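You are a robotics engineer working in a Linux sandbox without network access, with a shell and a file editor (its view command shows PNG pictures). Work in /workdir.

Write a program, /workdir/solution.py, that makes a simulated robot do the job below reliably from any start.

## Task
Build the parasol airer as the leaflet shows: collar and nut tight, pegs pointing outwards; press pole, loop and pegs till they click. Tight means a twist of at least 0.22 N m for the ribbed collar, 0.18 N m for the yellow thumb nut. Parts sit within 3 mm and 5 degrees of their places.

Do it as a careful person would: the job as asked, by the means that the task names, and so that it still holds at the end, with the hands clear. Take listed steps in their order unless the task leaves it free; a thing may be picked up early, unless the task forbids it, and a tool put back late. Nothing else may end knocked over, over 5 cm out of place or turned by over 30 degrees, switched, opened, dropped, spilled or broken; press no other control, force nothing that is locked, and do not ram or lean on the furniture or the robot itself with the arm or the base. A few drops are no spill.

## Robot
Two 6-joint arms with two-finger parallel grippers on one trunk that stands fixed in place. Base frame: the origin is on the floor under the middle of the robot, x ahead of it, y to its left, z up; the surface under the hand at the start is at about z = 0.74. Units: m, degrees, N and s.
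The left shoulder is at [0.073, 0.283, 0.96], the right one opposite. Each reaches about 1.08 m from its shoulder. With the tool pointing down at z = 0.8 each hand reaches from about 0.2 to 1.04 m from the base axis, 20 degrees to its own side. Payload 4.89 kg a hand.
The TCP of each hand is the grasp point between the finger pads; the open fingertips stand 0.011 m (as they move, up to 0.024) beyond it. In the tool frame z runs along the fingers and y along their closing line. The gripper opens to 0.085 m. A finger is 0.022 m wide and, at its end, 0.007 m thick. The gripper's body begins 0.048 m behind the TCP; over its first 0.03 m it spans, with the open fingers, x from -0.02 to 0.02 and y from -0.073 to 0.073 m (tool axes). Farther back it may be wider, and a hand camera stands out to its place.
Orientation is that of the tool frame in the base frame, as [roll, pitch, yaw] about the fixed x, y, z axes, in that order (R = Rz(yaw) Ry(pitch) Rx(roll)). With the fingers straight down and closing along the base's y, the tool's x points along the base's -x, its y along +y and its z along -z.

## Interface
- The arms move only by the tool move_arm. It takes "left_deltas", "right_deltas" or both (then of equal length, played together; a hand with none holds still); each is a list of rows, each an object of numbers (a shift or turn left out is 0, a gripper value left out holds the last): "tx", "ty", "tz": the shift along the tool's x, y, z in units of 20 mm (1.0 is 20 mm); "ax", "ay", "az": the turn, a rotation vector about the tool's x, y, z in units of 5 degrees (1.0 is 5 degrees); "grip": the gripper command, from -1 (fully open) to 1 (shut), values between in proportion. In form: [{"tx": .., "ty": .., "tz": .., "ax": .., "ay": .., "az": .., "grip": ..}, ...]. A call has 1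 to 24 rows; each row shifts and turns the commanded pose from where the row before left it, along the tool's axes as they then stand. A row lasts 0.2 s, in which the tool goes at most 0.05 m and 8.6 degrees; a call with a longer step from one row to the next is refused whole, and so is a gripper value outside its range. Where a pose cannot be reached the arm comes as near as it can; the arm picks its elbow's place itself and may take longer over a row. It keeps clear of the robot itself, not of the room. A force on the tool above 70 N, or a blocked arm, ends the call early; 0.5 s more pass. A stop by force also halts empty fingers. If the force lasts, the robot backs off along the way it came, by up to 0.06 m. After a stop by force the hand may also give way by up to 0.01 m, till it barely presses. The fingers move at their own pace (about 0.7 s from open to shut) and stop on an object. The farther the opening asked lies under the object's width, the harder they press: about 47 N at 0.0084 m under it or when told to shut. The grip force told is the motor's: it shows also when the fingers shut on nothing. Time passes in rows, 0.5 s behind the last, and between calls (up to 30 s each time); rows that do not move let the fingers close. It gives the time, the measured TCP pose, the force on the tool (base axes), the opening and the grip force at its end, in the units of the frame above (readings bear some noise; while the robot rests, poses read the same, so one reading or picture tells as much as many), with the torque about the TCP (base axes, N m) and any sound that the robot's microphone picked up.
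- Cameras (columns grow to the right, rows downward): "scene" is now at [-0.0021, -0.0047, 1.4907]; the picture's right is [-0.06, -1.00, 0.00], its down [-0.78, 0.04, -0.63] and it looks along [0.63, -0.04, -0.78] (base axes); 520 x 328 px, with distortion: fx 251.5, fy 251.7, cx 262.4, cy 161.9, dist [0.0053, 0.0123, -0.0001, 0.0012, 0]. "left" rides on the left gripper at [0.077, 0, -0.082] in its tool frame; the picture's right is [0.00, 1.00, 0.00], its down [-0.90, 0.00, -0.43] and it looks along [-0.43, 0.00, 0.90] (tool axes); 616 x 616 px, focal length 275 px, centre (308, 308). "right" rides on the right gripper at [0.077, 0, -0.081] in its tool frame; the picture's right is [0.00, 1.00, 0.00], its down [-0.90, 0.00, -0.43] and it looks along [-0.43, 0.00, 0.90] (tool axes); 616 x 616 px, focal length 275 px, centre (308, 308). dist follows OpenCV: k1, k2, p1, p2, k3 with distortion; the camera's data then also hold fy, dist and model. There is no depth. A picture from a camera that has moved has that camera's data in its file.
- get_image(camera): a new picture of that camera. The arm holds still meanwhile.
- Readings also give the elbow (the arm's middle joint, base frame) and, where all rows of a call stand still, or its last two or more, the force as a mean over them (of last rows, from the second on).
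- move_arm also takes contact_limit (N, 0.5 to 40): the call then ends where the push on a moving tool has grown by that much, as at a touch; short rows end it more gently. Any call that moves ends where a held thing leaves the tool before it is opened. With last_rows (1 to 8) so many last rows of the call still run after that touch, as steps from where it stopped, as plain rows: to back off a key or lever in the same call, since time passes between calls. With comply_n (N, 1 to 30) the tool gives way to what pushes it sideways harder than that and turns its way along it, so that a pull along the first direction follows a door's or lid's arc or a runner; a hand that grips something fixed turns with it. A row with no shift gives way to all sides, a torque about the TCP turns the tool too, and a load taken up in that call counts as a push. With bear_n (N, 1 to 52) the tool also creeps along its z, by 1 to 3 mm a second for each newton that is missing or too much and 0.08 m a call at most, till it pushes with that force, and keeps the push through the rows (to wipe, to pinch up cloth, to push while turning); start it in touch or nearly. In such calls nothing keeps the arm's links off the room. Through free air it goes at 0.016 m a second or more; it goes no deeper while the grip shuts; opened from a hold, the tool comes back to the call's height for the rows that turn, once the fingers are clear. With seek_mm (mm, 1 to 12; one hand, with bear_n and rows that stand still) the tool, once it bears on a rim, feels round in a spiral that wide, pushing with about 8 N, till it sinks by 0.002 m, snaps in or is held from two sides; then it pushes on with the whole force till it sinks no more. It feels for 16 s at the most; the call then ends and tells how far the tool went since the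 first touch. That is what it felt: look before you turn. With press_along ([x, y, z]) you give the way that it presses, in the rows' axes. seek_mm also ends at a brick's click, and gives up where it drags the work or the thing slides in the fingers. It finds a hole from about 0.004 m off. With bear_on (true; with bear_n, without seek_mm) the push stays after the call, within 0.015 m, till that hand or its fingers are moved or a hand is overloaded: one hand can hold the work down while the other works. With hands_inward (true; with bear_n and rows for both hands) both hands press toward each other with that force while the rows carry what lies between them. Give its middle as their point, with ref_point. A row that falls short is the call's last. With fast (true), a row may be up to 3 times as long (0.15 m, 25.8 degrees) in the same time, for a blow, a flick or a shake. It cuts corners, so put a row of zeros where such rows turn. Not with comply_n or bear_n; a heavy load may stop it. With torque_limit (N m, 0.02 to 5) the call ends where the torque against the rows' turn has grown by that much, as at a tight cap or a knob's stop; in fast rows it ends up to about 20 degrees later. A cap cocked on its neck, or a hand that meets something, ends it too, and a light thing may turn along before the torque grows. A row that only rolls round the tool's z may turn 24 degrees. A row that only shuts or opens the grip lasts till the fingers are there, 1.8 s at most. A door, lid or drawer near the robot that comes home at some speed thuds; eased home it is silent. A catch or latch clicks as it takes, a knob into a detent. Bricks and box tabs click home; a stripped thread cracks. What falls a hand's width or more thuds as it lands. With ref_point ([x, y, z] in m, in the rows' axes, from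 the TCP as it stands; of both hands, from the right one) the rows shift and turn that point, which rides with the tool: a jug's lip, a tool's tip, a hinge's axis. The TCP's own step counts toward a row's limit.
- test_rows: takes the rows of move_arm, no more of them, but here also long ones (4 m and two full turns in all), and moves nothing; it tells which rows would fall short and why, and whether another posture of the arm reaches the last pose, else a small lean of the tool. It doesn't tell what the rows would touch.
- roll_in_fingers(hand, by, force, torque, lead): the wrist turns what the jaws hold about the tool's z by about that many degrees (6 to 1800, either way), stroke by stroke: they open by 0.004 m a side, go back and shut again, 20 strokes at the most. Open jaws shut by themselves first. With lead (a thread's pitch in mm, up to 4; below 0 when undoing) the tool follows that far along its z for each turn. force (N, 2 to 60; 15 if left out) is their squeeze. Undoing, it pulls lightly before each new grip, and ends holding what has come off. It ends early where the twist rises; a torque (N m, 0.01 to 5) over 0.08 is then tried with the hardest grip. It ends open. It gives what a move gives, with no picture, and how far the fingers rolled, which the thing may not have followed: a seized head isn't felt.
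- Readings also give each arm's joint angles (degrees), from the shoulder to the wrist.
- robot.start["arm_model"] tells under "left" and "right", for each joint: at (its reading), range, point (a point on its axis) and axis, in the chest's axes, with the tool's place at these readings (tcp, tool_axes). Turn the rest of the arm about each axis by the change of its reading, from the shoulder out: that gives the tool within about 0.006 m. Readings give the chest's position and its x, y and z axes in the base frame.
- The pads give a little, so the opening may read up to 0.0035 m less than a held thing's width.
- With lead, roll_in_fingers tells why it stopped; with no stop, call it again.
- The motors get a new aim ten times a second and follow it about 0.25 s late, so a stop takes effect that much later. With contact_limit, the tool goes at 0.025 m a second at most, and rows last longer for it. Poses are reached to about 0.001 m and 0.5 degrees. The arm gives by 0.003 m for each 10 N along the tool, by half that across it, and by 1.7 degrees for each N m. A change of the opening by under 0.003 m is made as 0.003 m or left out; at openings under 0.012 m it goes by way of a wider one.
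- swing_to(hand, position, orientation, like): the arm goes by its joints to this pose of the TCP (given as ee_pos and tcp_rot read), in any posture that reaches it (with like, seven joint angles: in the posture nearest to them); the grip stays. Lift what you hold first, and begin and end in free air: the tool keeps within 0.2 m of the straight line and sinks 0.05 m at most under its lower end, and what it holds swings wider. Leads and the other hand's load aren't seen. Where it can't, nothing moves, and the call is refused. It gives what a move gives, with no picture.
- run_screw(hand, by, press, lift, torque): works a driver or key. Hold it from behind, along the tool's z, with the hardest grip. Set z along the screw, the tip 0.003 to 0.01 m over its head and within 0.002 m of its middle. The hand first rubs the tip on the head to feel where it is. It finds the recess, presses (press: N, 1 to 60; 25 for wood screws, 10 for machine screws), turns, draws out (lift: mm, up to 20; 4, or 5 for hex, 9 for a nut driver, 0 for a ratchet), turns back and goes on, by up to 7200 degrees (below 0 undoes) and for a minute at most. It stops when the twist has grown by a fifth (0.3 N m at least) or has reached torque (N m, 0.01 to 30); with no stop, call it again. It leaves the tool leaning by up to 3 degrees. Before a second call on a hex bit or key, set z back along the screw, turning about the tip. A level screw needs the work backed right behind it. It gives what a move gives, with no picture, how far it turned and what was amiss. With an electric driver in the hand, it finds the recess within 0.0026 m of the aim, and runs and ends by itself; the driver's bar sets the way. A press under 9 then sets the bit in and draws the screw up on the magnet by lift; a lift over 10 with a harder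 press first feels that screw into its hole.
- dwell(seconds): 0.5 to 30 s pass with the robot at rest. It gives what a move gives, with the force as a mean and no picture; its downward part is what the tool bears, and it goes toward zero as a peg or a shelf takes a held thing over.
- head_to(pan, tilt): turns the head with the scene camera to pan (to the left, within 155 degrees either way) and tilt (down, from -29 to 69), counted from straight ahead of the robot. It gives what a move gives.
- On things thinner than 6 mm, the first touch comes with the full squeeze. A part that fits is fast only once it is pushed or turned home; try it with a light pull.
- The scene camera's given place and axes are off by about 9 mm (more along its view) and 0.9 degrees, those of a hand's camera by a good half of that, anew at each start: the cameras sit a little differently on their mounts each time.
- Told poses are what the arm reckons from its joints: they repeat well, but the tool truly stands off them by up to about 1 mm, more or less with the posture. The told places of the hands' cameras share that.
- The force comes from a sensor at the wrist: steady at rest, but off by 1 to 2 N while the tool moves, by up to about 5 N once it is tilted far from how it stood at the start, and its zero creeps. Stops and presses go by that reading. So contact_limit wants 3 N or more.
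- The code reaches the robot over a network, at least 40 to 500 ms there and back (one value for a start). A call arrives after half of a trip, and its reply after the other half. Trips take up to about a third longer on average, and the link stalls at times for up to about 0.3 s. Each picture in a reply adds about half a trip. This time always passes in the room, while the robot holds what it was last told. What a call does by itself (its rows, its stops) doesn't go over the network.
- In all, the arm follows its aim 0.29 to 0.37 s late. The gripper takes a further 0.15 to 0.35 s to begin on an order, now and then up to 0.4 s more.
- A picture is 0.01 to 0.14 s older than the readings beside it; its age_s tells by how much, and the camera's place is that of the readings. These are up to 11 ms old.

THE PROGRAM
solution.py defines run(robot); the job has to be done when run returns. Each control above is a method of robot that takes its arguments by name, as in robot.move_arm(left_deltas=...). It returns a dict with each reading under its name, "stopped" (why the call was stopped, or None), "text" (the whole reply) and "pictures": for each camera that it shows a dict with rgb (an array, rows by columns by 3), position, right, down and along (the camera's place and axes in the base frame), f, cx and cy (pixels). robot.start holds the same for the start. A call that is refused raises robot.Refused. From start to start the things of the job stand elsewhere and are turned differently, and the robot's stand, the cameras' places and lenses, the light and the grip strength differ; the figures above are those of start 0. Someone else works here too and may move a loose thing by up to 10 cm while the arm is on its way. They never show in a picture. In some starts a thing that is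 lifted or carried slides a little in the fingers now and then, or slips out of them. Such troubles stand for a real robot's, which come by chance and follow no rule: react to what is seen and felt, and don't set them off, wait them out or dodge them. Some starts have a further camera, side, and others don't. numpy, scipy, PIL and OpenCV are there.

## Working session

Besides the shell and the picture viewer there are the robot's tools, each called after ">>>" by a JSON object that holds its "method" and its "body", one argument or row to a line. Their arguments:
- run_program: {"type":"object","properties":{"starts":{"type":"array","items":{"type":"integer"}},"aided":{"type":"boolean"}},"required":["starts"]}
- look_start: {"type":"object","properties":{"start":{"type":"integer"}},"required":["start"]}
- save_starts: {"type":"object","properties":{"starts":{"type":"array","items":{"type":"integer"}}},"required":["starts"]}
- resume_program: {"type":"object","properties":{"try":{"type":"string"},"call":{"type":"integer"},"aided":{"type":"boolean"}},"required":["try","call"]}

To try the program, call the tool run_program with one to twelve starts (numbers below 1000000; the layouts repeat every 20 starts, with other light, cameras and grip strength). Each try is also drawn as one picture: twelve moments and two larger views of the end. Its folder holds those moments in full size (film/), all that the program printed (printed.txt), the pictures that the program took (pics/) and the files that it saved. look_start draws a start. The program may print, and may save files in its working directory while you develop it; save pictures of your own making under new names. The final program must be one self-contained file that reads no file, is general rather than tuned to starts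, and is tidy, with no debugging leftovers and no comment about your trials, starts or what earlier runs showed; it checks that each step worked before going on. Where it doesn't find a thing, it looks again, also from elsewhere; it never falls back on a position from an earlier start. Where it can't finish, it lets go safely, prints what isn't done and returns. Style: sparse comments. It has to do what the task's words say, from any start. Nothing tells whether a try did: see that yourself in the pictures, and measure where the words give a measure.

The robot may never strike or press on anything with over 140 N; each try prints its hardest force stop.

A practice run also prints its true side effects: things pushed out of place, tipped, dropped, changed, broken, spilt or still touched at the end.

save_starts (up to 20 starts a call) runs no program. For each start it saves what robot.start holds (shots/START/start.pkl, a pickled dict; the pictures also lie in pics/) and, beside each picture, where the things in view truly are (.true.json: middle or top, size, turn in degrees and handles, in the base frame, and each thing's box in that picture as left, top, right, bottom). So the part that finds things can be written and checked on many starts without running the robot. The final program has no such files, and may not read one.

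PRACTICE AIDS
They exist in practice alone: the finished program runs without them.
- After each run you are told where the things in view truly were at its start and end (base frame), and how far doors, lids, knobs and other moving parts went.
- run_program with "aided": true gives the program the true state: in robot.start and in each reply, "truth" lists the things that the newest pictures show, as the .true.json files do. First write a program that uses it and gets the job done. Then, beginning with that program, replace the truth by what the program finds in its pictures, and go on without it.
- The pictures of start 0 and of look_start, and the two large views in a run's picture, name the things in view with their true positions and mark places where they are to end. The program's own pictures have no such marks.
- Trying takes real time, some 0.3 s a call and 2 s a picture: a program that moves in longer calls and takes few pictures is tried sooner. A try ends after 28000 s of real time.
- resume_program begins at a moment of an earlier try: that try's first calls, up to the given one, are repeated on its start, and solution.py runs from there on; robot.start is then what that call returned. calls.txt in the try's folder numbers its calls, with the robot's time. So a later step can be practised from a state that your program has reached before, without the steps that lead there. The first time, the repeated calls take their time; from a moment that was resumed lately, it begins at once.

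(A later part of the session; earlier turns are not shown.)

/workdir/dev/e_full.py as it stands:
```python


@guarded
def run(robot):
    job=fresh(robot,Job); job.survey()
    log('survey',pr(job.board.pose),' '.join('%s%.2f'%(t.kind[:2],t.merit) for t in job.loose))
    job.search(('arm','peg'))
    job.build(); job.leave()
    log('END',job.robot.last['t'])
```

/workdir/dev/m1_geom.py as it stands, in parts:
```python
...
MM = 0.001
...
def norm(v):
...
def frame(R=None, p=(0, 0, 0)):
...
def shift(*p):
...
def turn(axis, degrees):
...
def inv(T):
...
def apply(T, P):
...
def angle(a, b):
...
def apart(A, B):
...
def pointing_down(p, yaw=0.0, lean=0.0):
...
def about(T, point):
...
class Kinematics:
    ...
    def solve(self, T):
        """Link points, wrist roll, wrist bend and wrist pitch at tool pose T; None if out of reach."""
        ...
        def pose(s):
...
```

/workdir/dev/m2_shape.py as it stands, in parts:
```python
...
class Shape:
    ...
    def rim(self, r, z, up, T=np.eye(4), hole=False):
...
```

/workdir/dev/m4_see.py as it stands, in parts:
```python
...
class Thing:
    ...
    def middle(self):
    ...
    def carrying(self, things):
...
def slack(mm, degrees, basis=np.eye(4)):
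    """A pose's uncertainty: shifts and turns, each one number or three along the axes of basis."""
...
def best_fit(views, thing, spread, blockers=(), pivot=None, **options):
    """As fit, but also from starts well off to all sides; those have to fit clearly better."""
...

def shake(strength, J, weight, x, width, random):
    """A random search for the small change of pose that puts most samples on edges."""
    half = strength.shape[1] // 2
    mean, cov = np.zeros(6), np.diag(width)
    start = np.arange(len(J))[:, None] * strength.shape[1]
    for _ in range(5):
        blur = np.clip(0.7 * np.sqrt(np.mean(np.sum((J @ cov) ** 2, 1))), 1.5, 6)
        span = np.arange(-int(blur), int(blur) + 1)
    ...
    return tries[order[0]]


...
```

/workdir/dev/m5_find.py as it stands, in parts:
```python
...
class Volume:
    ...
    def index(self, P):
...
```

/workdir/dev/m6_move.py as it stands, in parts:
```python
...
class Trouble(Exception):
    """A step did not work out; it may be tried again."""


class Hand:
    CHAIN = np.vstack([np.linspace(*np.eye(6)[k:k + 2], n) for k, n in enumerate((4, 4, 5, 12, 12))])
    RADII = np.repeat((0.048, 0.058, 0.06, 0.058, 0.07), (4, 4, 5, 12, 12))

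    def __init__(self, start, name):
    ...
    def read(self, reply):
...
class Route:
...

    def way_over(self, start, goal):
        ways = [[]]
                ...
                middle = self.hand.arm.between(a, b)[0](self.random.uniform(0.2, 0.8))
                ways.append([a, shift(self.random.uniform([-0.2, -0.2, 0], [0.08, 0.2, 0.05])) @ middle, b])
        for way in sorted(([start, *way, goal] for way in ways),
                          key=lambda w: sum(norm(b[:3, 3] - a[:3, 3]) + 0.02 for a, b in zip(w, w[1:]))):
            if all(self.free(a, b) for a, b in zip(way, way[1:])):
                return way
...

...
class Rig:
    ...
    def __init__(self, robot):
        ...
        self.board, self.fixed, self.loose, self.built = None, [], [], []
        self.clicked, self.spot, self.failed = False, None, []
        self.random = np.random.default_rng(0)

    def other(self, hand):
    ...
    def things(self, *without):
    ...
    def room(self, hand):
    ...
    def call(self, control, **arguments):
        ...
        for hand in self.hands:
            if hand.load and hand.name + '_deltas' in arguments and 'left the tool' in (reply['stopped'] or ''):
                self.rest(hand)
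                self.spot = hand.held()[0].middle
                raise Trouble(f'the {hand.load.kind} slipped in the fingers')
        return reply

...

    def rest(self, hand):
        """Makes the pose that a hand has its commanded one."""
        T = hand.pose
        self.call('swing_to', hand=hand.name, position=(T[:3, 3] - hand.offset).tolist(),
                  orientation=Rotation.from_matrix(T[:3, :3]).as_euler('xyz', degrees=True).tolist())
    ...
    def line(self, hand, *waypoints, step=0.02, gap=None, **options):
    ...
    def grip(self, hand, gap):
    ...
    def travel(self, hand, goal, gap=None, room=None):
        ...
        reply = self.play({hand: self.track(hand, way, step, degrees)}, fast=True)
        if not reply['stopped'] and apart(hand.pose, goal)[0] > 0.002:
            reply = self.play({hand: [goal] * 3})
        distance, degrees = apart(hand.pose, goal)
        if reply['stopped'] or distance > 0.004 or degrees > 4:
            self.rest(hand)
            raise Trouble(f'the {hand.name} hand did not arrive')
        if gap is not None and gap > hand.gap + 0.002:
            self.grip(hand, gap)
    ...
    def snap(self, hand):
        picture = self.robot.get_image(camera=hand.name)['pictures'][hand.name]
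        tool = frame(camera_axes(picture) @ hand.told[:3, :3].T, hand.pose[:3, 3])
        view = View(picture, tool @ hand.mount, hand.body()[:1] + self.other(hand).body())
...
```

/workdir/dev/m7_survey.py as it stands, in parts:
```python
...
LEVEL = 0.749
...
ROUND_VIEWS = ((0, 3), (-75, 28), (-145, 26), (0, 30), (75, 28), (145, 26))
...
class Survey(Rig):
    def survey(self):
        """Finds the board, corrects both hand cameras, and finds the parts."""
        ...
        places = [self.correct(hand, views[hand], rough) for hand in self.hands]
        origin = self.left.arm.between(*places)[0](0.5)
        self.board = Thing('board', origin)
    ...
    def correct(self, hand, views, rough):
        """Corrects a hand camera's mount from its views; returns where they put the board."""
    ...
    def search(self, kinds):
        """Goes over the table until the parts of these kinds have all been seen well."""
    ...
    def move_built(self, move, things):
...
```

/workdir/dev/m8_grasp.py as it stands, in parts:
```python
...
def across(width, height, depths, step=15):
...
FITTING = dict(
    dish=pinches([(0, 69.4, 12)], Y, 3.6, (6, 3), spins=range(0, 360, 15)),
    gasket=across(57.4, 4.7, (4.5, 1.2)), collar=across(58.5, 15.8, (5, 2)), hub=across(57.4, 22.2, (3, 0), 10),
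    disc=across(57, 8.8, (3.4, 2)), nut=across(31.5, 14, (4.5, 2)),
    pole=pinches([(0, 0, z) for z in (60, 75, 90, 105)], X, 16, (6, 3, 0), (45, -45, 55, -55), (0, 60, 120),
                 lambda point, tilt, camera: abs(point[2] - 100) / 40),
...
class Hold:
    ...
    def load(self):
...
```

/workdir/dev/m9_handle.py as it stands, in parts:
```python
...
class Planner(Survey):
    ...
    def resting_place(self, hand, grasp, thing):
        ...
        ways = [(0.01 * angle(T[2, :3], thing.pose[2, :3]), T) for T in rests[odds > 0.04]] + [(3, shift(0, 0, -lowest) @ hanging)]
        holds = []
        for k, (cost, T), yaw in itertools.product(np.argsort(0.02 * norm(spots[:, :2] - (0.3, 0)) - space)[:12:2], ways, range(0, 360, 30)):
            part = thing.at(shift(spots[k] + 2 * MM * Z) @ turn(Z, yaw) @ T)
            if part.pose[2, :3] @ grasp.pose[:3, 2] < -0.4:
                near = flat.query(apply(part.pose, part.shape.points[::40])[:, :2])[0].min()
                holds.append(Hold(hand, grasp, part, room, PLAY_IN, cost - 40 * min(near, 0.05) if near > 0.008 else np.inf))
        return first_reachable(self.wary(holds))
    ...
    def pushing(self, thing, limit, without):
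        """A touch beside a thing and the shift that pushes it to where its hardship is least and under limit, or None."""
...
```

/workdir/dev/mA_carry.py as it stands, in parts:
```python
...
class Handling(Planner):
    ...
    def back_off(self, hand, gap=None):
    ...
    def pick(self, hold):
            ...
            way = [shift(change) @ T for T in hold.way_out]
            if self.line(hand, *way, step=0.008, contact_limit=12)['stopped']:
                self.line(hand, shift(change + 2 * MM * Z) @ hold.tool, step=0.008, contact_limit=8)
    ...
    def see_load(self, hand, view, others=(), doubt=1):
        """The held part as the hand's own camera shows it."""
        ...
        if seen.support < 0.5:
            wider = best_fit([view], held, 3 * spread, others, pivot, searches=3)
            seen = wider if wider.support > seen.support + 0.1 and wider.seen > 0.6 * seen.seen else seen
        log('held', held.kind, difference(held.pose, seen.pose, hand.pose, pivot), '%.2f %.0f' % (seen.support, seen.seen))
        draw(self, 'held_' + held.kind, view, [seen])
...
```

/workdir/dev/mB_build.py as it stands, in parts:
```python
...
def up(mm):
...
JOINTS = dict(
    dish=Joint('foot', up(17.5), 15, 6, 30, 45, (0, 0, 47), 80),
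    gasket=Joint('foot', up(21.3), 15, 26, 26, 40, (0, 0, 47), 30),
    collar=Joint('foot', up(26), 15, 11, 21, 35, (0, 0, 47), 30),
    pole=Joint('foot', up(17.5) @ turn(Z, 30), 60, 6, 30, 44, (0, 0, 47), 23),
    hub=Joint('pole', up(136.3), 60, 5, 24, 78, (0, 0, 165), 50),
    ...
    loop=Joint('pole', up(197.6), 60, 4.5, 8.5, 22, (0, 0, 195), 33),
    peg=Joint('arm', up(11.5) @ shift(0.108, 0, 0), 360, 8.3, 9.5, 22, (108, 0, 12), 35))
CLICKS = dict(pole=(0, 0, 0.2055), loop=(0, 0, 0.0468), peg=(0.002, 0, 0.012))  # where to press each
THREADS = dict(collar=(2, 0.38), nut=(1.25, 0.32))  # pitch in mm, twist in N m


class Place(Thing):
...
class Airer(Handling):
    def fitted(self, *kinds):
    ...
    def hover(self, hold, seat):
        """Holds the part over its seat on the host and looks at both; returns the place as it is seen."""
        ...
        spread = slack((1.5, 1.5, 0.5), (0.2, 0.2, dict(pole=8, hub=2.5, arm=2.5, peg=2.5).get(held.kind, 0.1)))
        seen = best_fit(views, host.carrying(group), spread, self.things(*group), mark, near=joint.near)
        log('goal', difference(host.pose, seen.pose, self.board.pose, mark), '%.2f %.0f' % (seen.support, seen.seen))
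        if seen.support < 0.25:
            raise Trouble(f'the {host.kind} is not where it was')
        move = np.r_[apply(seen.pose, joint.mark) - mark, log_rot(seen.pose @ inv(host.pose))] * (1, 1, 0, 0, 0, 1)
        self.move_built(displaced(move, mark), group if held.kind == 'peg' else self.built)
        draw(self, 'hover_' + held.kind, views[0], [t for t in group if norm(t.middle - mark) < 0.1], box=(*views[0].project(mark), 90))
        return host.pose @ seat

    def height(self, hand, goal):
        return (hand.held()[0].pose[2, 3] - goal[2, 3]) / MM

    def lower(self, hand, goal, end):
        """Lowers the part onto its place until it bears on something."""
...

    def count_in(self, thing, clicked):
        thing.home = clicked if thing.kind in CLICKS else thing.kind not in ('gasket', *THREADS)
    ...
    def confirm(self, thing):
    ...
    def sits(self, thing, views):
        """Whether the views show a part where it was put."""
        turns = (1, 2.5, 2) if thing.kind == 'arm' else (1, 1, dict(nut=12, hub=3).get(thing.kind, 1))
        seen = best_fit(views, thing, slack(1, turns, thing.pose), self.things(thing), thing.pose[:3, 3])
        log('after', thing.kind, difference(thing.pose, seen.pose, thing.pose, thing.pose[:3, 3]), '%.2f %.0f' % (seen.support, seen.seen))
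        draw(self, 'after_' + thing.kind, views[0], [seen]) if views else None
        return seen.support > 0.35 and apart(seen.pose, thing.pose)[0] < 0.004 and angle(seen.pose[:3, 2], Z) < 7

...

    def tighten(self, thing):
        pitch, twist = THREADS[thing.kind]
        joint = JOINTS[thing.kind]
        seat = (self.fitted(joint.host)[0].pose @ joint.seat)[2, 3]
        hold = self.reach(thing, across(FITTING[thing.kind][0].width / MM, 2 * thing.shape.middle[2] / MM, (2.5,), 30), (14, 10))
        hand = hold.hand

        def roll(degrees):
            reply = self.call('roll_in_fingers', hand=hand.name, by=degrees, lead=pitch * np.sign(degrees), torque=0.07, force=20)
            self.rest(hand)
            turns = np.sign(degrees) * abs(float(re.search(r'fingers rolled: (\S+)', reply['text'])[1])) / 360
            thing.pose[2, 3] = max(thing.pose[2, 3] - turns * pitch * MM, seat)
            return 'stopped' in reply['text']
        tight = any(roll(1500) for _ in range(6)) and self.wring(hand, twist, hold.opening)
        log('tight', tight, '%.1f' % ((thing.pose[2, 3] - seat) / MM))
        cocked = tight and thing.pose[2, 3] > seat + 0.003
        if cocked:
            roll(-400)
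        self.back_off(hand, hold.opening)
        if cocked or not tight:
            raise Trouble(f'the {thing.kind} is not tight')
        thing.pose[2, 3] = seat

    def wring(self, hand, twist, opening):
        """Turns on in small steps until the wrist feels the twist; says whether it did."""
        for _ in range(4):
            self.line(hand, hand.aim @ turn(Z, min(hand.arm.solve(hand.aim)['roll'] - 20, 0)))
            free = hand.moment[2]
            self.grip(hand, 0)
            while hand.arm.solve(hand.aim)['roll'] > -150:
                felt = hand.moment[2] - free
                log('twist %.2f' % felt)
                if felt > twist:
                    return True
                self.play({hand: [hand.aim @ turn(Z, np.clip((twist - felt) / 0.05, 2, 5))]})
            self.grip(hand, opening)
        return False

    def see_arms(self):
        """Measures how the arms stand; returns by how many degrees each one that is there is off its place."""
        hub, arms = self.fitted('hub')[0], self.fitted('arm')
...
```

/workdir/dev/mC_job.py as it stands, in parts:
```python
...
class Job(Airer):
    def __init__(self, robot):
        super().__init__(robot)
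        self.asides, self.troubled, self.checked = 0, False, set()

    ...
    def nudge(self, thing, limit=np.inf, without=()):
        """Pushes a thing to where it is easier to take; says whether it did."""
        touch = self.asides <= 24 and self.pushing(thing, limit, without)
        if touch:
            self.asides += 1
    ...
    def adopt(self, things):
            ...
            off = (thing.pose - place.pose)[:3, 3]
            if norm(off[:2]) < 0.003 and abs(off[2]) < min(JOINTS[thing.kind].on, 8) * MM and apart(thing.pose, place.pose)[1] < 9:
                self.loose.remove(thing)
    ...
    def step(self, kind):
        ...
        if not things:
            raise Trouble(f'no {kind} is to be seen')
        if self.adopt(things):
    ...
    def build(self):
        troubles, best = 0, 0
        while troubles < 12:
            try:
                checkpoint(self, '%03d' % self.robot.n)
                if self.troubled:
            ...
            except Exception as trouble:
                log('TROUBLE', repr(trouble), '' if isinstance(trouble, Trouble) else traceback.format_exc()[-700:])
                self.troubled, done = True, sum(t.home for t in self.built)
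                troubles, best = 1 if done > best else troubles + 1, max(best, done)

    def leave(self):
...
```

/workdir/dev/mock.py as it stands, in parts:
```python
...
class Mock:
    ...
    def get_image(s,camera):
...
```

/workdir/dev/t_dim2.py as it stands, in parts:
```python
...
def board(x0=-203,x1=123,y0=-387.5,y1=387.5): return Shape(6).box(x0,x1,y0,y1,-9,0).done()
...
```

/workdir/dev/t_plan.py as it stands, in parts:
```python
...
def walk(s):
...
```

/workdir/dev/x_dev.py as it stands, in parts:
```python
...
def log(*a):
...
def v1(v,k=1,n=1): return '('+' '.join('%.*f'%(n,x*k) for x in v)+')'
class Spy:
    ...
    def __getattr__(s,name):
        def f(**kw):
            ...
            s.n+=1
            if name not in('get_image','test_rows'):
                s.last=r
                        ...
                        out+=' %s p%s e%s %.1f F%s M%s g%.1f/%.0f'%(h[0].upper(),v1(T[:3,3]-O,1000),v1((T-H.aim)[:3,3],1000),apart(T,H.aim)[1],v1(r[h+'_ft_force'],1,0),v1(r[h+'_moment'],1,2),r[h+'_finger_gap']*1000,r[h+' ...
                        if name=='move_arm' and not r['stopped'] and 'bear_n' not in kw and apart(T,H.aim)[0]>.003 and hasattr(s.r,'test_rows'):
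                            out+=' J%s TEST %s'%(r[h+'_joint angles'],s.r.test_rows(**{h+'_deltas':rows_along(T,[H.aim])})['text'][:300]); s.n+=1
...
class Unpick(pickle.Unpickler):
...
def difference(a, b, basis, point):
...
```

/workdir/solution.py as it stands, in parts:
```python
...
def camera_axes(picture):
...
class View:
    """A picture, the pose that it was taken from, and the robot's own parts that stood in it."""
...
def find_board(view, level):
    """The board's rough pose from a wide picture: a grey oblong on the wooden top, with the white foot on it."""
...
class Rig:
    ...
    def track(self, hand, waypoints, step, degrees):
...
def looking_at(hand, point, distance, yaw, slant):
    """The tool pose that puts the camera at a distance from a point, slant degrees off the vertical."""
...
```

View /workdir/start0/pics/000_scene.png

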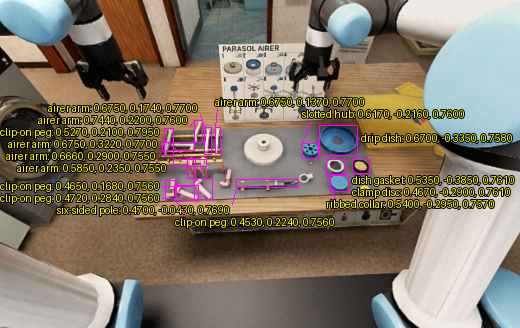

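```bash
cd /workdir/dev; cp -r /workdir/dev /workdir/dev_bak_ctx8 2>/dev/null; python3 - <<'E'
import re
def sub(f,a,b,n=1):
    s=open(f).read(); assert s.count(a)>=1,(f,a); assert n==0 or s.count(a)==n,(f,a,s.count(a)); open(f,'w').write(s.replace(a,b))
# ---- moving
f='m6_move.py'
sub(f,'''    """A step did not work out; it may be tried again."""
''','''    """A step did not work out; it may be tried again."""
    weight = 1


class Missing(Trouble):
    weight = 4
''')
sub(f,'''        for way in sorted(([start, *way, goal] for way in ways),
                          key=lambda w: sum(norm(b[:3, 3] - a[:3, 3]) + 0.02 for a, b in zip(w, w[1:]))):
''','''        for way in sorted(([start, *way, goal] for way in ways), key=self.cost):
''')
sub(f,'''    def way_over(self, start, goal):''','''    def cost(self, way):
        """A way's length; with a load, ways high up near the board's edge count as much longer."""
        P = apply(inv(self.room.board.pose), np.array(way)[:, :3, 3])
        edge = np.maximum(-0.12 - P[:, 0], 0) + np.maximum(np.abs(P[:, 1]) - 0.31, 0)
        return np.sum(norm(np.diff(P, axis=0)) + 0.02) + (60 * edge @ P[:, 2] if self.load else 0)

    def way_over(self, start, goal):''')
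sub(f,'''                ways.append([a, shift(self.random.uniform([-0.2, -0.2, 0], [0.08, 0.2, 0.05])) @ middle, b])
''','''                middle = shift(self.random.uniform([-0.2, -0.2, 0], [0.1, 0.2, 0.05])) @ middle
                ways += [[a, middle, b], [middle, b]] if self.load else [[a, middle, b]]
''')
sub(f,'''        self.clicked, self.spot, self.failed = False, None, []
''','''        self.clicked, self.spot, self.failed, self.checked = False, None, [], set()
''')
sub(f,'''            if hand.load and hand.name + '_deltas' in arguments and 'left the tool' in (reply['stopped'] or ''):
                self.rest(hand)
                self.spot = hand.held()[0].middle
                raise Trouble(f'the {hand.load.kind} slipped in the fingers')
''','''            if hand.load and control == 'move_arm' and (hand.gap < MM or f'{hand.name} hand): the held thing left' in reply['text']):
                self.spot = hand.held()[0].middle
                for each in self.hands:
                    self.rest(each)
                raise Trouble(f'the {hand.load.kind} slipped in the fingers')
''')
sub(f,'''    def rest(self, hand):
        """Makes the pose that a hand has its commanded one."""
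        T = hand.pose
''','''    def rest(self, hand, T=None):
        """Makes the pose that a hand has, or one close by, its commanded one."""
        T = hand.pose if T is None else T
''')
sub(f,'''        if not reply['stopped'] and apart(hand.pose, goal)[0] > 0.002:
            reply = self.play({hand: [goal] * 3})
        distance, degrees = apart(hand.pose, goal)
''','''        distance, degrees = apart(hand.pose, goal)
        if not reply['stopped'] and (distance > 0.0015 or degrees > 0.9) and distance < 0.012 and degrees < 6:
            self.rest(hand, goal)
            distance, degrees = apart(hand.pose, goal)
''')
sub(f,'''        picture = self.robot.get_image(camera=hand.name)['pictures'][hand.name]
''','''        reply = self.robot.get_image(camera=hand.name)
        picture = reply['pictures'][hand.name]
        self.clicked |= 'snap' in reply['text']
''')
# ---- carrying
f='mA_carry.py'
sub(f,'''            if self.line(hand, *way, step=0.008, contact_limit=12)['stopped']:''','''            on_airer = thing.middle[2] > self.board.pose[2, 3] + 0.14
            if self.line(hand, *way, step=0.008, contact_limit=32 if on_airer else 12)['stopped']:''')
# ---- building
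f='mB_build.py'
sub(f,"360, 8.3, 9.5, 22,","360, 7.5, 9.5, 22,")
sub(f,'''THREADS = dict(collar=(2, 0.38), nut=(1.25, 0.32))  # pitch in mm, twist in N m
''','''THREADS = dict(collar=(2, 0.38), nut=(1.25, 0.32))  # pitch in mm, twist in N m
THREAD_START = 6.2  # mm over the seat
''')
sub(f,'''        seen = best_fit(views, host.carrying(group), spread, self.things(*group), mark, near=joint.near)
        log('goal', difference(host.pose, seen.pose, self.board.pose, mark), '%.2f %.0f' % (seen.support, seen.seen))
        if seen.support < 0.25:
            raise Trouble(f'the {host.kind} is not where it was')
''','''        seen = best_fit(views, host.carrying(group), spread, self.things(*group), mark, near=joint.near)
        for mm in (4, 8):
            if seen.support < 0.55:
                wide = slack((mm, mm, 0.5), (0.2, 0.2, 3))
                seen = clearly_better(best_fit(views, host.carrying(group), wide, self.things(*group), mark, near=joint.near, searches=3), seen)
        log('goal', difference(host.pose, seen.pose, self.board.pose, mark), '%.2f %.0f' % (seen.support, seen.seen))
        if seen.support < (0.36 if held.kind == 'peg' else 0.25):
            self.checked.discard('nut')
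            raise Trouble(f'the {host.kind} is not where it was')
''')
a=open(f).read(); i=a.index('    def lower(self'); j=a.index('    def count_in')
a=a[:i]+'''    def drift(self, hand, goal):
        return (hand.held()[0].pose - goal)[:3, 3] * (1, 1, 0)

    def lower(self, hand, goal):
        """Lowers the part onto its place until it bears on something."""
        T, joint = goal @ inv(hand.load.pose), JOINTS[hand.load.kind]
        self.line(hand, up(joint.hover - 5) @ T, step=0.01)
        heights = [joint.hover - 5]
        while heights[-1] > -5:
            heights.append(heights[-1] - (2 if heights[-1] < joint.lead + 3 else 4))
        self.play({hand: [up(z) @ T for z in heights[1:]]}, contact_limit=7)

    def bear(self, hand, poses, **options):
        self.play({hand: poses}, bear_n=10, press_along=(-hand.aim[2, :3]).tolist(), **options)

    def press(self, hand, seat, stall=48, most=48):
        """Pushes straight down, harder step by step, until there is a click; seat is the tool's height there, and the
        push ends at the stall force while the tool is well above it."""
        start, free = hand.aim, hand.force[2]
        for depth in range(3, 39, 3):
            height = hand.pose[2, 3] - seat
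            if self.clicked or hand.force[2] - free > (stall if height > 0.0045 else most) or height < -0.007:
                break
            if self.play({hand: [up(1.5 - depth) @ start, up(-depth) @ start]})['stopped']:
                break
        self.rest(hand)

    def is_on(self, hand, goal):
        log('height %.1f' % self.height(hand, goal), v1(self.drift(hand, goal)[:2], 1000))
        return self.clicked or self.height(hand, goal) < JOINTS[hand.load.kind].on

    def feel_on(self, hand, goal, reach):
        """Feels for the place with a part that bears on its rim."""
        kind = hand.load.kind
        self.bear(hand, [hand.aim] * 3)
        if not self.is_on(hand, goal):
            self.bear(hand, [hand.aim] * 2, seek_mm=reach)
        if not self.is_on(hand, goal) and kind in ('pole', 'hub', 'arm'):
            self.bear(hand, [about(turn(Z, a), goal[:3, 3]) @ hand.aim for a in (2, 4, 6, 3, 0, -2, -4, -6, -3, 0)])
        if self.is_on(hand, goal) and kind not in CLICKS:
            self.line(hand, up(-3 - max(self.height(hand, goal), 0)) @ hand.aim, step=0.002, contact_limit=7)

    def press_peg(self, hand, goal, reach, stall):
        """Finds the pin with a peg and presses it on; says whether it is down on it."""
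        if not self.clicked and (not self.is_on(hand, goal) or reach > 3):
            before = self.height(hand, goal)
            self.bear(hand, [hand.aim] * 2, seek_mm=reach)
            stall = 30 if self.height(hand, goal) < before - 2 else stall
            if not self.clicked and self.height(hand, goal) < 2.5 and norm(self.drift(hand, goal)) > 0.005:
                return False
        self.press(hand, (goal @ inv(hand.load.pose))[2, 3], stall, 36)
        if self.clicked:
            return True
        held = self.see_load(hand, self.snap(hand), self.things(), 2)
        return self.height(hand, goal) < 3 and angle(held.pose[:3, 2], Z) < 8

    def insert(self, hold):
        """Brings the held part onto its place, feeling for it if need be; returns its pose there."""
        hand, kind = hold.hand, hold.part.kind
        seat, self.clicked = inv(hold.part.host.pose) @ hold.part.pose, False
        for reach, stall in ((2.5, 17), (4, 23), (5, 30)):
            goal = self.hover(hold, seat)
            if kind == 'gasket':
                T, hand.load = goal @ inv(hand.load.pose), None
                self.line(hand, up(14) @ T, step=0.004, contact_limit=7)
                return goal
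            self.lower(hand, goal)
            if kind != 'peg' and not self.is_on(hand, goal):
                self.feel_on(hand, goal, reach)
            if kind in ('pole', 'loop') and self.is_on(hand, goal):
                self.press(hand, (goal @ inv(hand.load.pose))[2, 3], stall)
                if not self.clicked:
                    self.see_load(hand, self.snap(hand), self.things(), 2)
            if self.press_peg(hand, goal, reach, stall) if kind == 'peg' else self.is_on(hand, goal):
                dragged = shift(self.drift(hand, goal) * (norm(self.drift(hand, goal)) > 0.005))
                self.move_built(dragged, self.built)
                return dragged @ up(THREAD_START if kind in THREADS else 0) @ goal
            self.line(hand, up(JOINTS[kind].hover - self.height(hand, goal)) @ hand.pose, step=0.008)
        raise Trouble(f'the {kind} does not go onto its place')

'''+a[j:]
open(f,'w').write(a)
sub(f,'''        """Whether the views show a part where it was put."""
''','''        """Whether the views show a part where it was put; a peg may have swung aside with its arm."""
        play = 3 if thing.kind == 'peg' else 1
''')
sub(f,"slack(1, turns, thing.pose), self.things(thing)","slack((play, play, 1), turns, thing.pose), self.things(thing)")
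sub(f,"        return seen.support > 0.35 and apart(seen.pose, thing.pose)[0] < 0.004 and angle(seen.pose[:3, 2], Z) < 7",
"        return seen.support > 0.35 and norm((seen.pose - thing.pose)[:3, 3] / (play, play, 1)) < 0.004 and angle(seen.pose[:3, 2], Z) < 7")
a=open(f).read(); i=a.index('    def tighten(self'); j=a.index('    def see_arms')
a=a[:i]+'''    def tighten(self, thing):
        pitch, twist = THREADS[thing.kind]
        joint, width = JOINTS[thing.kind], FITTING[thing.kind][0].width
        seat = (self.fitted(joint.host)[0].pose @ joint.seat)[2, 3]
        hold = self.reach(thing, across(width / MM, 2 * thing.shape.middle[2] / MM, (2.5,), 30), (14, 10))
        hand = hold.hand

        def roll(degrees, torque):
            reply = self.call('roll_in_fingers', hand=hand.name, by=degrees, lead=pitch * np.sign(degrees), torque=torque, force=20)
            self.rest(hand)
            turns = np.sign(degrees) * abs(float(re.search(r'fingers rolled: (\\S+)', reply['text'])[1])) / 360
            thing.pose[2, 3] = max(thing.pose[2, 3] - turns * pitch * MM, seat)
            return 'stopped' in reply['text']
        snug = any(roll(1500, 0.07) for _ in range(6))
        if snug and thing.pose[2, 3] > seat + 0.003:  # too early: the thread may be crossed
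            roll(-400, 0.5)
            snug = any(roll(1500, 0.07) for _ in range(6))
        tight = snug and self.wring(hand, twist, width, hold.opening)
        log('tight', tight, '%.1f' % ((thing.pose[2, 3] - seat) / MM))
        self.back_off(hand, hold.opening)
        if not tight:
            self.confirm(thing)
            raise Trouble(f'the {thing.kind} is not tight')
        early, thing.pose[2, 3] = thing.pose[2, 3] > seat + 0.003, seat
        if early:
            self.confirm(thing)

    def wring(self, hand, twist, width, opening):
        """Turns on in small steps until the wrist feels the twist; says whether it did."""
        for _ in range(4):
            self.line(hand, hand.aim @ turn(Z, min(hand.arm.solve(hand.aim)['roll'] - 20, 0)))
            free = hand.moment[2]
            self.grip(hand, 0)
            if abs(hand.gap - width) > 0.006:
                break
            while hand.arm.solve(hand.aim)['roll'] > -150:
                felt = hand.moment[2] - free
                log('twist %.2f' % felt)
                if felt > twist:
                    return True
                self.play({hand: [hand.aim @ turn(Z, np.clip((twist - felt) / 0.08, 1.5, 4))]})
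            self.grip(hand, opening)
        return False

'''+a[j:]
open(f,'w').write(a)
sub('mA_carry.py','''            wider = best_fit([view], held, 3 * spread, others, pivot, searches=3)
            seen = wider if wider.support > seen.support + 0.1 and wider.seen > 0.6 * seen.seen else seen
''','''            seen = clearly_better(best_fit([view], held, 3 * spread, others, pivot, searches=3), seen)
''')
sub('m4_see.py','''def shake(strength''','''def clearly_better(found, other):
    return found if found.support > other.support + 0.1 and found.seen > 0.6 * other.seen else other


def shake(strength''')
# ---- job
f='mC_job.py'
sub(f,"self.asides, self.troubled, self.checked = 0, False, set()","self.asides, self.troubled = 0, False")
sub(f,"        touch = self.asides <= 24 and self.pushing(thing, limit, without)\n","""        low = apply(inv(self.board.pose) @ thing.pose, thing.shape.hull)[:, 2].min() < 0.03
        touch = low and self.asides <= 24 and self.pushing(thing, limit, without)
""")
sub(f,"if norm(off[:2]) < 0.003 and abs","if norm(off[:2]) < (0.011 if thing.kind == 'peg' else 0.003) and abs")
sub(f,"raise Trouble(f'no {kind} is to be seen')","raise Missing(f'no {kind} is to be seen')")
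sub(f,"troubles, best = 1 if done > best else troubles + 1, max(best, done)","troubles, best = getattr(trouble, 'weight', 1) + (0 if done > best else troubles), max(best, done)")
a=open('x_dev.py').read(); i=a.index("                        if name=='move_arm' and not r['stopped']"); j=a.index("                extra=")
open('x_dev.py','w').write(a[:i]+a[j:])
sub('x_dev.py',"            if name not in('get_image','test_rows'):","            if name=='get_image' and 'heard' in r['text']: log('PICTURE HEARD',r['text'][-60:])\n            if name not in('get_image','test_rows'):")
E
./mk.sh x_dev.py e_full.py; cat mock.py t_walk.py; grep -n 'self.confirm\|def confirm' -r m*.py
```

```text
"""python3 mock.py CHECKPOINT : runs ../solution.py against a kinematic stand-in (fits return their prior)"""
import os,sys; os.environ['OMP_NUM_THREADS']='1'; os.environ['OPENBLAS_NUM_THREADS']='1'
G={'__name__':'sol'}; exec(compile(open('/workdir/solution.py').read(),'solution.py','exec'),G); globals().update({k:v for k,v in G.items() if k!='__name__'})
class Mock:
    class Refused(Exception): pass
    def __init__(s,job):
        s.job=job; s.T={h.name:shift(-h.offset)@h.pose for h in job.hands}; s.gap={h.name:h.gap for h in job.hands}; s.t=0; s.start=s.reply(); s.rows=0
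    def reply(s,text=''):
        r=dict(t=s.t,stopped=None,text=text)
        for h,T in s.T.items(): r.update({h+'_ee_pos':list(T[:3,3]),h+'_tcp_rot':list(Rotation.from_matrix(T[:3,:3]).as_euler('xyz',degrees=True)),h+'_finger_gap':s.gap[h],h+'_grip_force':30,h+'_ft_force':[0,0,0],h+"_moment":[0,0,0],h+"_joint angles":[0]*7})
        return r
    def move_arm(s,**kw):
        text=''
        for h in s.T:
            rows=kw.get(h+'_deltas',[]); assert len(rows)<=24; k=3 if kw.get('fast') else 1
            if kw.get('contact_limit')==7 and 24>len(rows)>3: rows=rows[:-2]
            if kw.get('contact_limit')==35 and rows: rows=[dict(tz=34/20)]*1+[{}]*3
            for r in rows:
                d=np.array([r.get(k,0) for k in('tx','ty','tz')])*.02; a=np.array([r.get(k,0) for k in('ax','ay','az')])*5
                assert norm(d)<=.05*k and (norm(a)<=8.6*k or (norm(a[:2])<1e-6 and abs(a[2])<=24)),(d,a)
                s.T[h]=s.T[h]@frame(rotvec(np.radians(a)),d); s.t+=.2
                if 'grip' in r: s.gap[h]=(1-r['grip'])/2*.085
        s.t+=.8
        rows=kw.get('left_deltas',kw.get('right_deltas'))
        r=s.reply('heard: snap' if len(rows)==2 and len(kw)==1 else '')
        if kw.get('contact_limit') in(7,35) and 24>len(rows)>3: r['stopped']='touch'
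        return r
    def roll_in_fingers(s,**kw): s.t+=120; return s.reply('fingers rolled: 2200.0 | stopped')
    def dwell(s,**kw): return s.reply()
    def swing_to(s,**kw): return s.reply()
    def get_image(s,camera):
        H=getattr(s.job,camera); C=s.T[camera]@H.told
        return dict(pictures={camera:dict(rgb=np.full((616,616,3),128,np.uint8),f=274.8,cx=308,cy=308,position=C[:3,3],right=C[:3,0],down=C[:3,1],along=C[:3,2])})
def nofit(views,thing,*a,**k):
    t=thing.at(thing.pose); t.support,t.seen=.6,200; return t
def nojudge(views,t,b): t.tint,t.merit=.8,.55; return t
def install(job=None):
    G['fit']=G['best_fit']=nofit; G['Airer'].wring=lambda *a:True; G['judge']=nojudge; G['draw']=lambda *a,**k:None; G['checkpoint']=lambda *a:None
    real=G['Handling'].close_on
    def close_on(self,hold,*a):
        g=self.grip
        self.grip=lambda hand,gap,**k:g(hand,hold.grasp.width)
        try: return real(self,hold,*a)
        finally: del self.grip
    G['Handling'].close_on=close_on; G['Handling'].close_lightly=lambda self,hand,gap:self.grip(hand,gap)
if __name__=='__main__':
    os.chdir('/tmp'); open('log.txt','w').close(); install()
    def restore(robot,path,cls=None):
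        job,n=Unpick(open(path,'rb')).load(); job.__class__=cls; upgrade(job); job.robot=Spy(Mock(job),n); job.robot.job=job; return job
    G['restore']=restore
    t=time.time(); G['run'](None); print('mock ok %.0fs'%(time.time()-t))
"""t_walk.py STARTS: the whole main loop against the mock"""
from mock import *
install()
G['Survey'].look_again=lambda self,*a:None
for s in sys.argv[1:]:
    G['LOG'][0]=open('/tmp/walk_%s.txt'%s,'w'); t=time.time()
    job,n=Unpick(open('lay/ck_%s.pkl'%s,'rb')).load(); job.__class__=Job; upgrade(job)
    for x in job.loose:
        x.merit=.6
        if x.kind in ROUND: x.pose=shift(*x.middle[:2],job.board.pose[2,3]+dict(gasket=.01,disc=.0075).get(x.kind,0))
    job.robot=Spy(Mock(job),n); job.robot.job=job
    job.build(); job.leave()
    L=open('/tmp/walk_%s.txt'%s).read().split('\n')
    print(s,'%.0fs'%(time.time()-t),'sim %.0f'%job.robot.last['t'],'asides',job.asides,'pushes',[l[:80] for l in L if l.startswith('push')],'handovers',sum(l.startswith('taker') for l in L),'worst',sorted([float(l.split('|')[0].split()[9]) for l in L if l.startswith('plan')])[-3:],[l[17:70] for l in L if l.startswith('TROUBLE')][:4],flush=True)
mB_build.py:179:            self.confirm(thing)
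mB_build.py:181:    def confirm(self, thing):
mB_build.py:240:            self.confirm(thing)
mB_build.py:264:            self.confirm(thing)
mB_build.py:268:            self.confirm(thing)
mC_job.py:97:                self.confirm(arm)
```

```bash
cd /workdir/dev; python3 - <<'E'
def sub(f,a,b,n=1):
    s=open(f).read(); assert s.count(a)>=1,(f,a); assert n==0 or s.count(a)==n,(f,a,s.count(a)); open(f,'w').write(s.replace(a,b))
f='m9_handle.py'
sub(f,'''        holds = []
        for k, (cost, T), yaw in itertools.product(np.argsort(0.02 * norm(spots[:, :2] - (0.3, 0)) - space)[:12:2], ways, range(0, 360, 30)):
''','''        carry, holds = norm((spots - thing.middle)[:, :2]), []
        best = np.argsort(0.02 * norm(spots[:, :2] - (0.3, 0)) + 0.025 * carry - space)[:12:2]
        for k, (cost, T), yaw in itertools.product(best, ways, range(0, 360, 30)):
''')
sub(f,"cost - 40 * min(near, 0.05) if near","cost + carry[k] - 40 * min(near, 0.05) if near")
f='m7_survey.py'
a=open(f).read(); i=a.index('    def survey(self'); j=a.index('        origin = self.left.arm.between')
a=a[:i]+'''    def look_round(self):
        """Both hands' views of the board from all sides, and where each hand's views put the board."""
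        picture = self.robot.start['pictures']['scene']
        for _ in range(3):
            rough = find_board(View(picture, frame(camera_axes(picture), picture['position'])), LEVEL)[1]
            views = {hand: [] for hand in self.hands}
            for yaw, slant in ROUND_VIEWS:
                goals = {h: looking_at(h, apply(rough, (-0.03, h.side * 0.23, 0)), 0.32, yaw, slant) for h in self.hands}
                self.play({h: self.track(h, [goals[h]], 0.09, 22) for h in self.hands}, fast=True)
                for hand in self.hands:
                    views[hand].append(self.snap(hand))
            places = [self.correct(hand, views[hand], rough) for hand in self.hands]
            distance, degrees = apart(*places)
            if distance < 0.008 and degrees < 2:
                return views, places
            for hand in self.hands:
                hand.mount = hand.told
                self.line(hand, pointing_down((0.55, 0.5 * hand.side, LEVEL + 0.35)), step=0.04)
            picture = self.call('get_image', camera='scene')['pictures']['scene']
        raise Trouble('the board with the parts is not to be seen')

    def survey(self):
        """Finds the board, corrects both hand cameras, and finds the parts."""
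        views, places = self.look_round()
'''+a[j:]
open(f,'w').write(a)
f='mC_job.py'
sub(f,'''        troubles, best = 0, 0
''','''        troubles, best = 0, 0
        with contextlib.suppress(Trouble):
            self.search(('arm', 'peg'))
''')
sub(f,'''                log('TROUBLE', repr''','''                print(f'Hitch: {trouble}')
                log('TROUBLE', repr''')
sub('e_full.py',"    job.search(('arm','peg'))\n","")
E
cat > z_run.py <<'E'


def run(robot):
    job = Job(robot)
    try:
        job.survey()
    except Trouble as trouble:
        print(f'Nothing is done: {trouble}')
        return
    job.build()
    job.leave()
E
cat > final.py <<'E'
#!/usr/bin/env python3
"""final.py [out]: the tidy build"""
import ast,glob,re,sys,os
os.chdir('/workdir/dev')
src=''.join(''.join(l for l in open(f) if not re.match(r'from (m[0-9A-Z]|x_)\w* import',l)) for f in sorted(glob.glob('m[1-9A-C]_*.py'))+['z_run.py'])
def dev(e):
    if isinstance(e,ast.Call): return isinstance(e.func,ast.Name) and e.func.id in('log','draw','checkpoint')
    if isinstance(e,ast.IfExp): return dev(e.body)
    if isinstance(e,ast.Tuple): return all(map(dev,e.elts))
drop=set()
for n in ast.walk(ast.parse(src)):
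    if isinstance(n,ast.Expr) and dev(n.value): drop|=set(range(n.lineno-1,n.end_lineno))
src=''.join(l for k,l in enumerate(src.splitlines(True)) if k not in drop)
src=re.sub(r'\n{4,}','\n\n\n',src)
tree=ast.parse(src); out=sys.argv[1] if sys.argv[1:] else '/workdir/solution.py'; open(out,'w').write(src)
names=[n.id for n in ast.walk(tree) if isinstance(n,ast.Name)]+[n.attr for n in ast.walk(tree) if isinstance(n,ast.Attribute)]
import builtins,collections
C=collections.Counter(names); G={}; exec(compile(src,out,'exec'),G)
print('lines',src.count('\n'),'longest',max(map(len,src.split('\n'))))
print('unused:',[n.name for n in ast.walk(tree) if isinstance(n,(ast.FunctionDef,ast.ClassDef)) and not C[n.name] and not n.name.startswith('__')],[k for k in G if k.isupper() and C[k]<2])
local={n.id for n in ast.walk(tree) if isinstance(n,ast.Name) and isinstance(n.ctx,ast.Store)}|{n.arg for n in ast.walk(tree) if isinstance(n,ast.arg)}|{n.name for n in ast.walk(tree) if isinstance(n,(ast.FunctionDef,ast.ExceptHandler))}
print('undefined:',{n.id for n in ast.walk(tree) if isinstance(n,ast.Name)}-set(G)-local-set(dir(builtins)))
E
python3 final.py /tmp/final.py; ./mk.sh x_dev.py e_full.py; head -30 m1_geom.py; python3 - <<'E'
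from ld import *
for f in sorted(glob.glob('lay/ck_*.pkl')):
    job,n=Unpick(open(f,'rb')).load(); print(f[7:-4],'%.1f'%(norm(job.left.offset-job.right.offset)*1000),end='; ')
E
python3 - <<'E'
import pickle; d=pickle.load(open('/workdir/shots/0/start.pkl','rb')); print(list(d)[:30])
E
grep -m1 -A3 get_image /workdir/runs/028_start41/calls.txt
```

```text
lines 2419 longest 167
unused: ['run', 'rays'] []
undefined: set()
"""Builds the parasol airer: finds each part with the hand cameras, regrips it if need be, fits it and checks it."""
import contextlib
import itertools
import re

import cv2
import numpy as np
from scipy import ndimage
from scipy.spatial import ConvexHull, cKDTree
from scipy.spatial.transform import Rotation

MM = 0.001
X, Y, Z = np.eye(3)


# ---------------------------------------------------------------- poses (4 x 4 matrices)

def unit(v):
    v = np.asarray(v, float)
    return v / np.maximum(norm(v), 1e-12)[..., None]


def norm(v):
    return np.sqrt(np.square(v).sum(-1))


def cross(a, b):
    return np.array([a[1] * b[2] - a[2] * b[1], a[2] * b[0] - a[0] * b[2], a[0] * b[1] - a[1] * b[0]])


0 1.2; 1 0.0; 10 0.0; 11 0.0; 12 0.0; 13 0.0; 14 0.0; 15 0.0; 16 0.0; 17 1.6; 19 1.3; 2 0.0; 3 0.0; 4 0.0; 5 0.0; 6 0.0; 7 0.0; 8 0.0; 9 0.0; ['stopped', 'text', 't', 'left_ee_pos', 'left_tcp_rot', 'left_ft_force', 'left_moment', 'left_finger_gap', 'left_grip_force', 'left_joint angles', 'left_elbow', 'right_ee_pos', 'right_tcp_rot', 'right_ft_force', 'right_moment', 'right_finger_gap', 'right_grip_force', 'right_joint angles', 'right_elbow', 'chest position', 'chest axes', 'head pan, tilt', 'pictures', 'arm_model']
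2 2.4 s get_image
3 2.8 s get_image
4 5.3 s move_arm
5 5.6 s get_image
```

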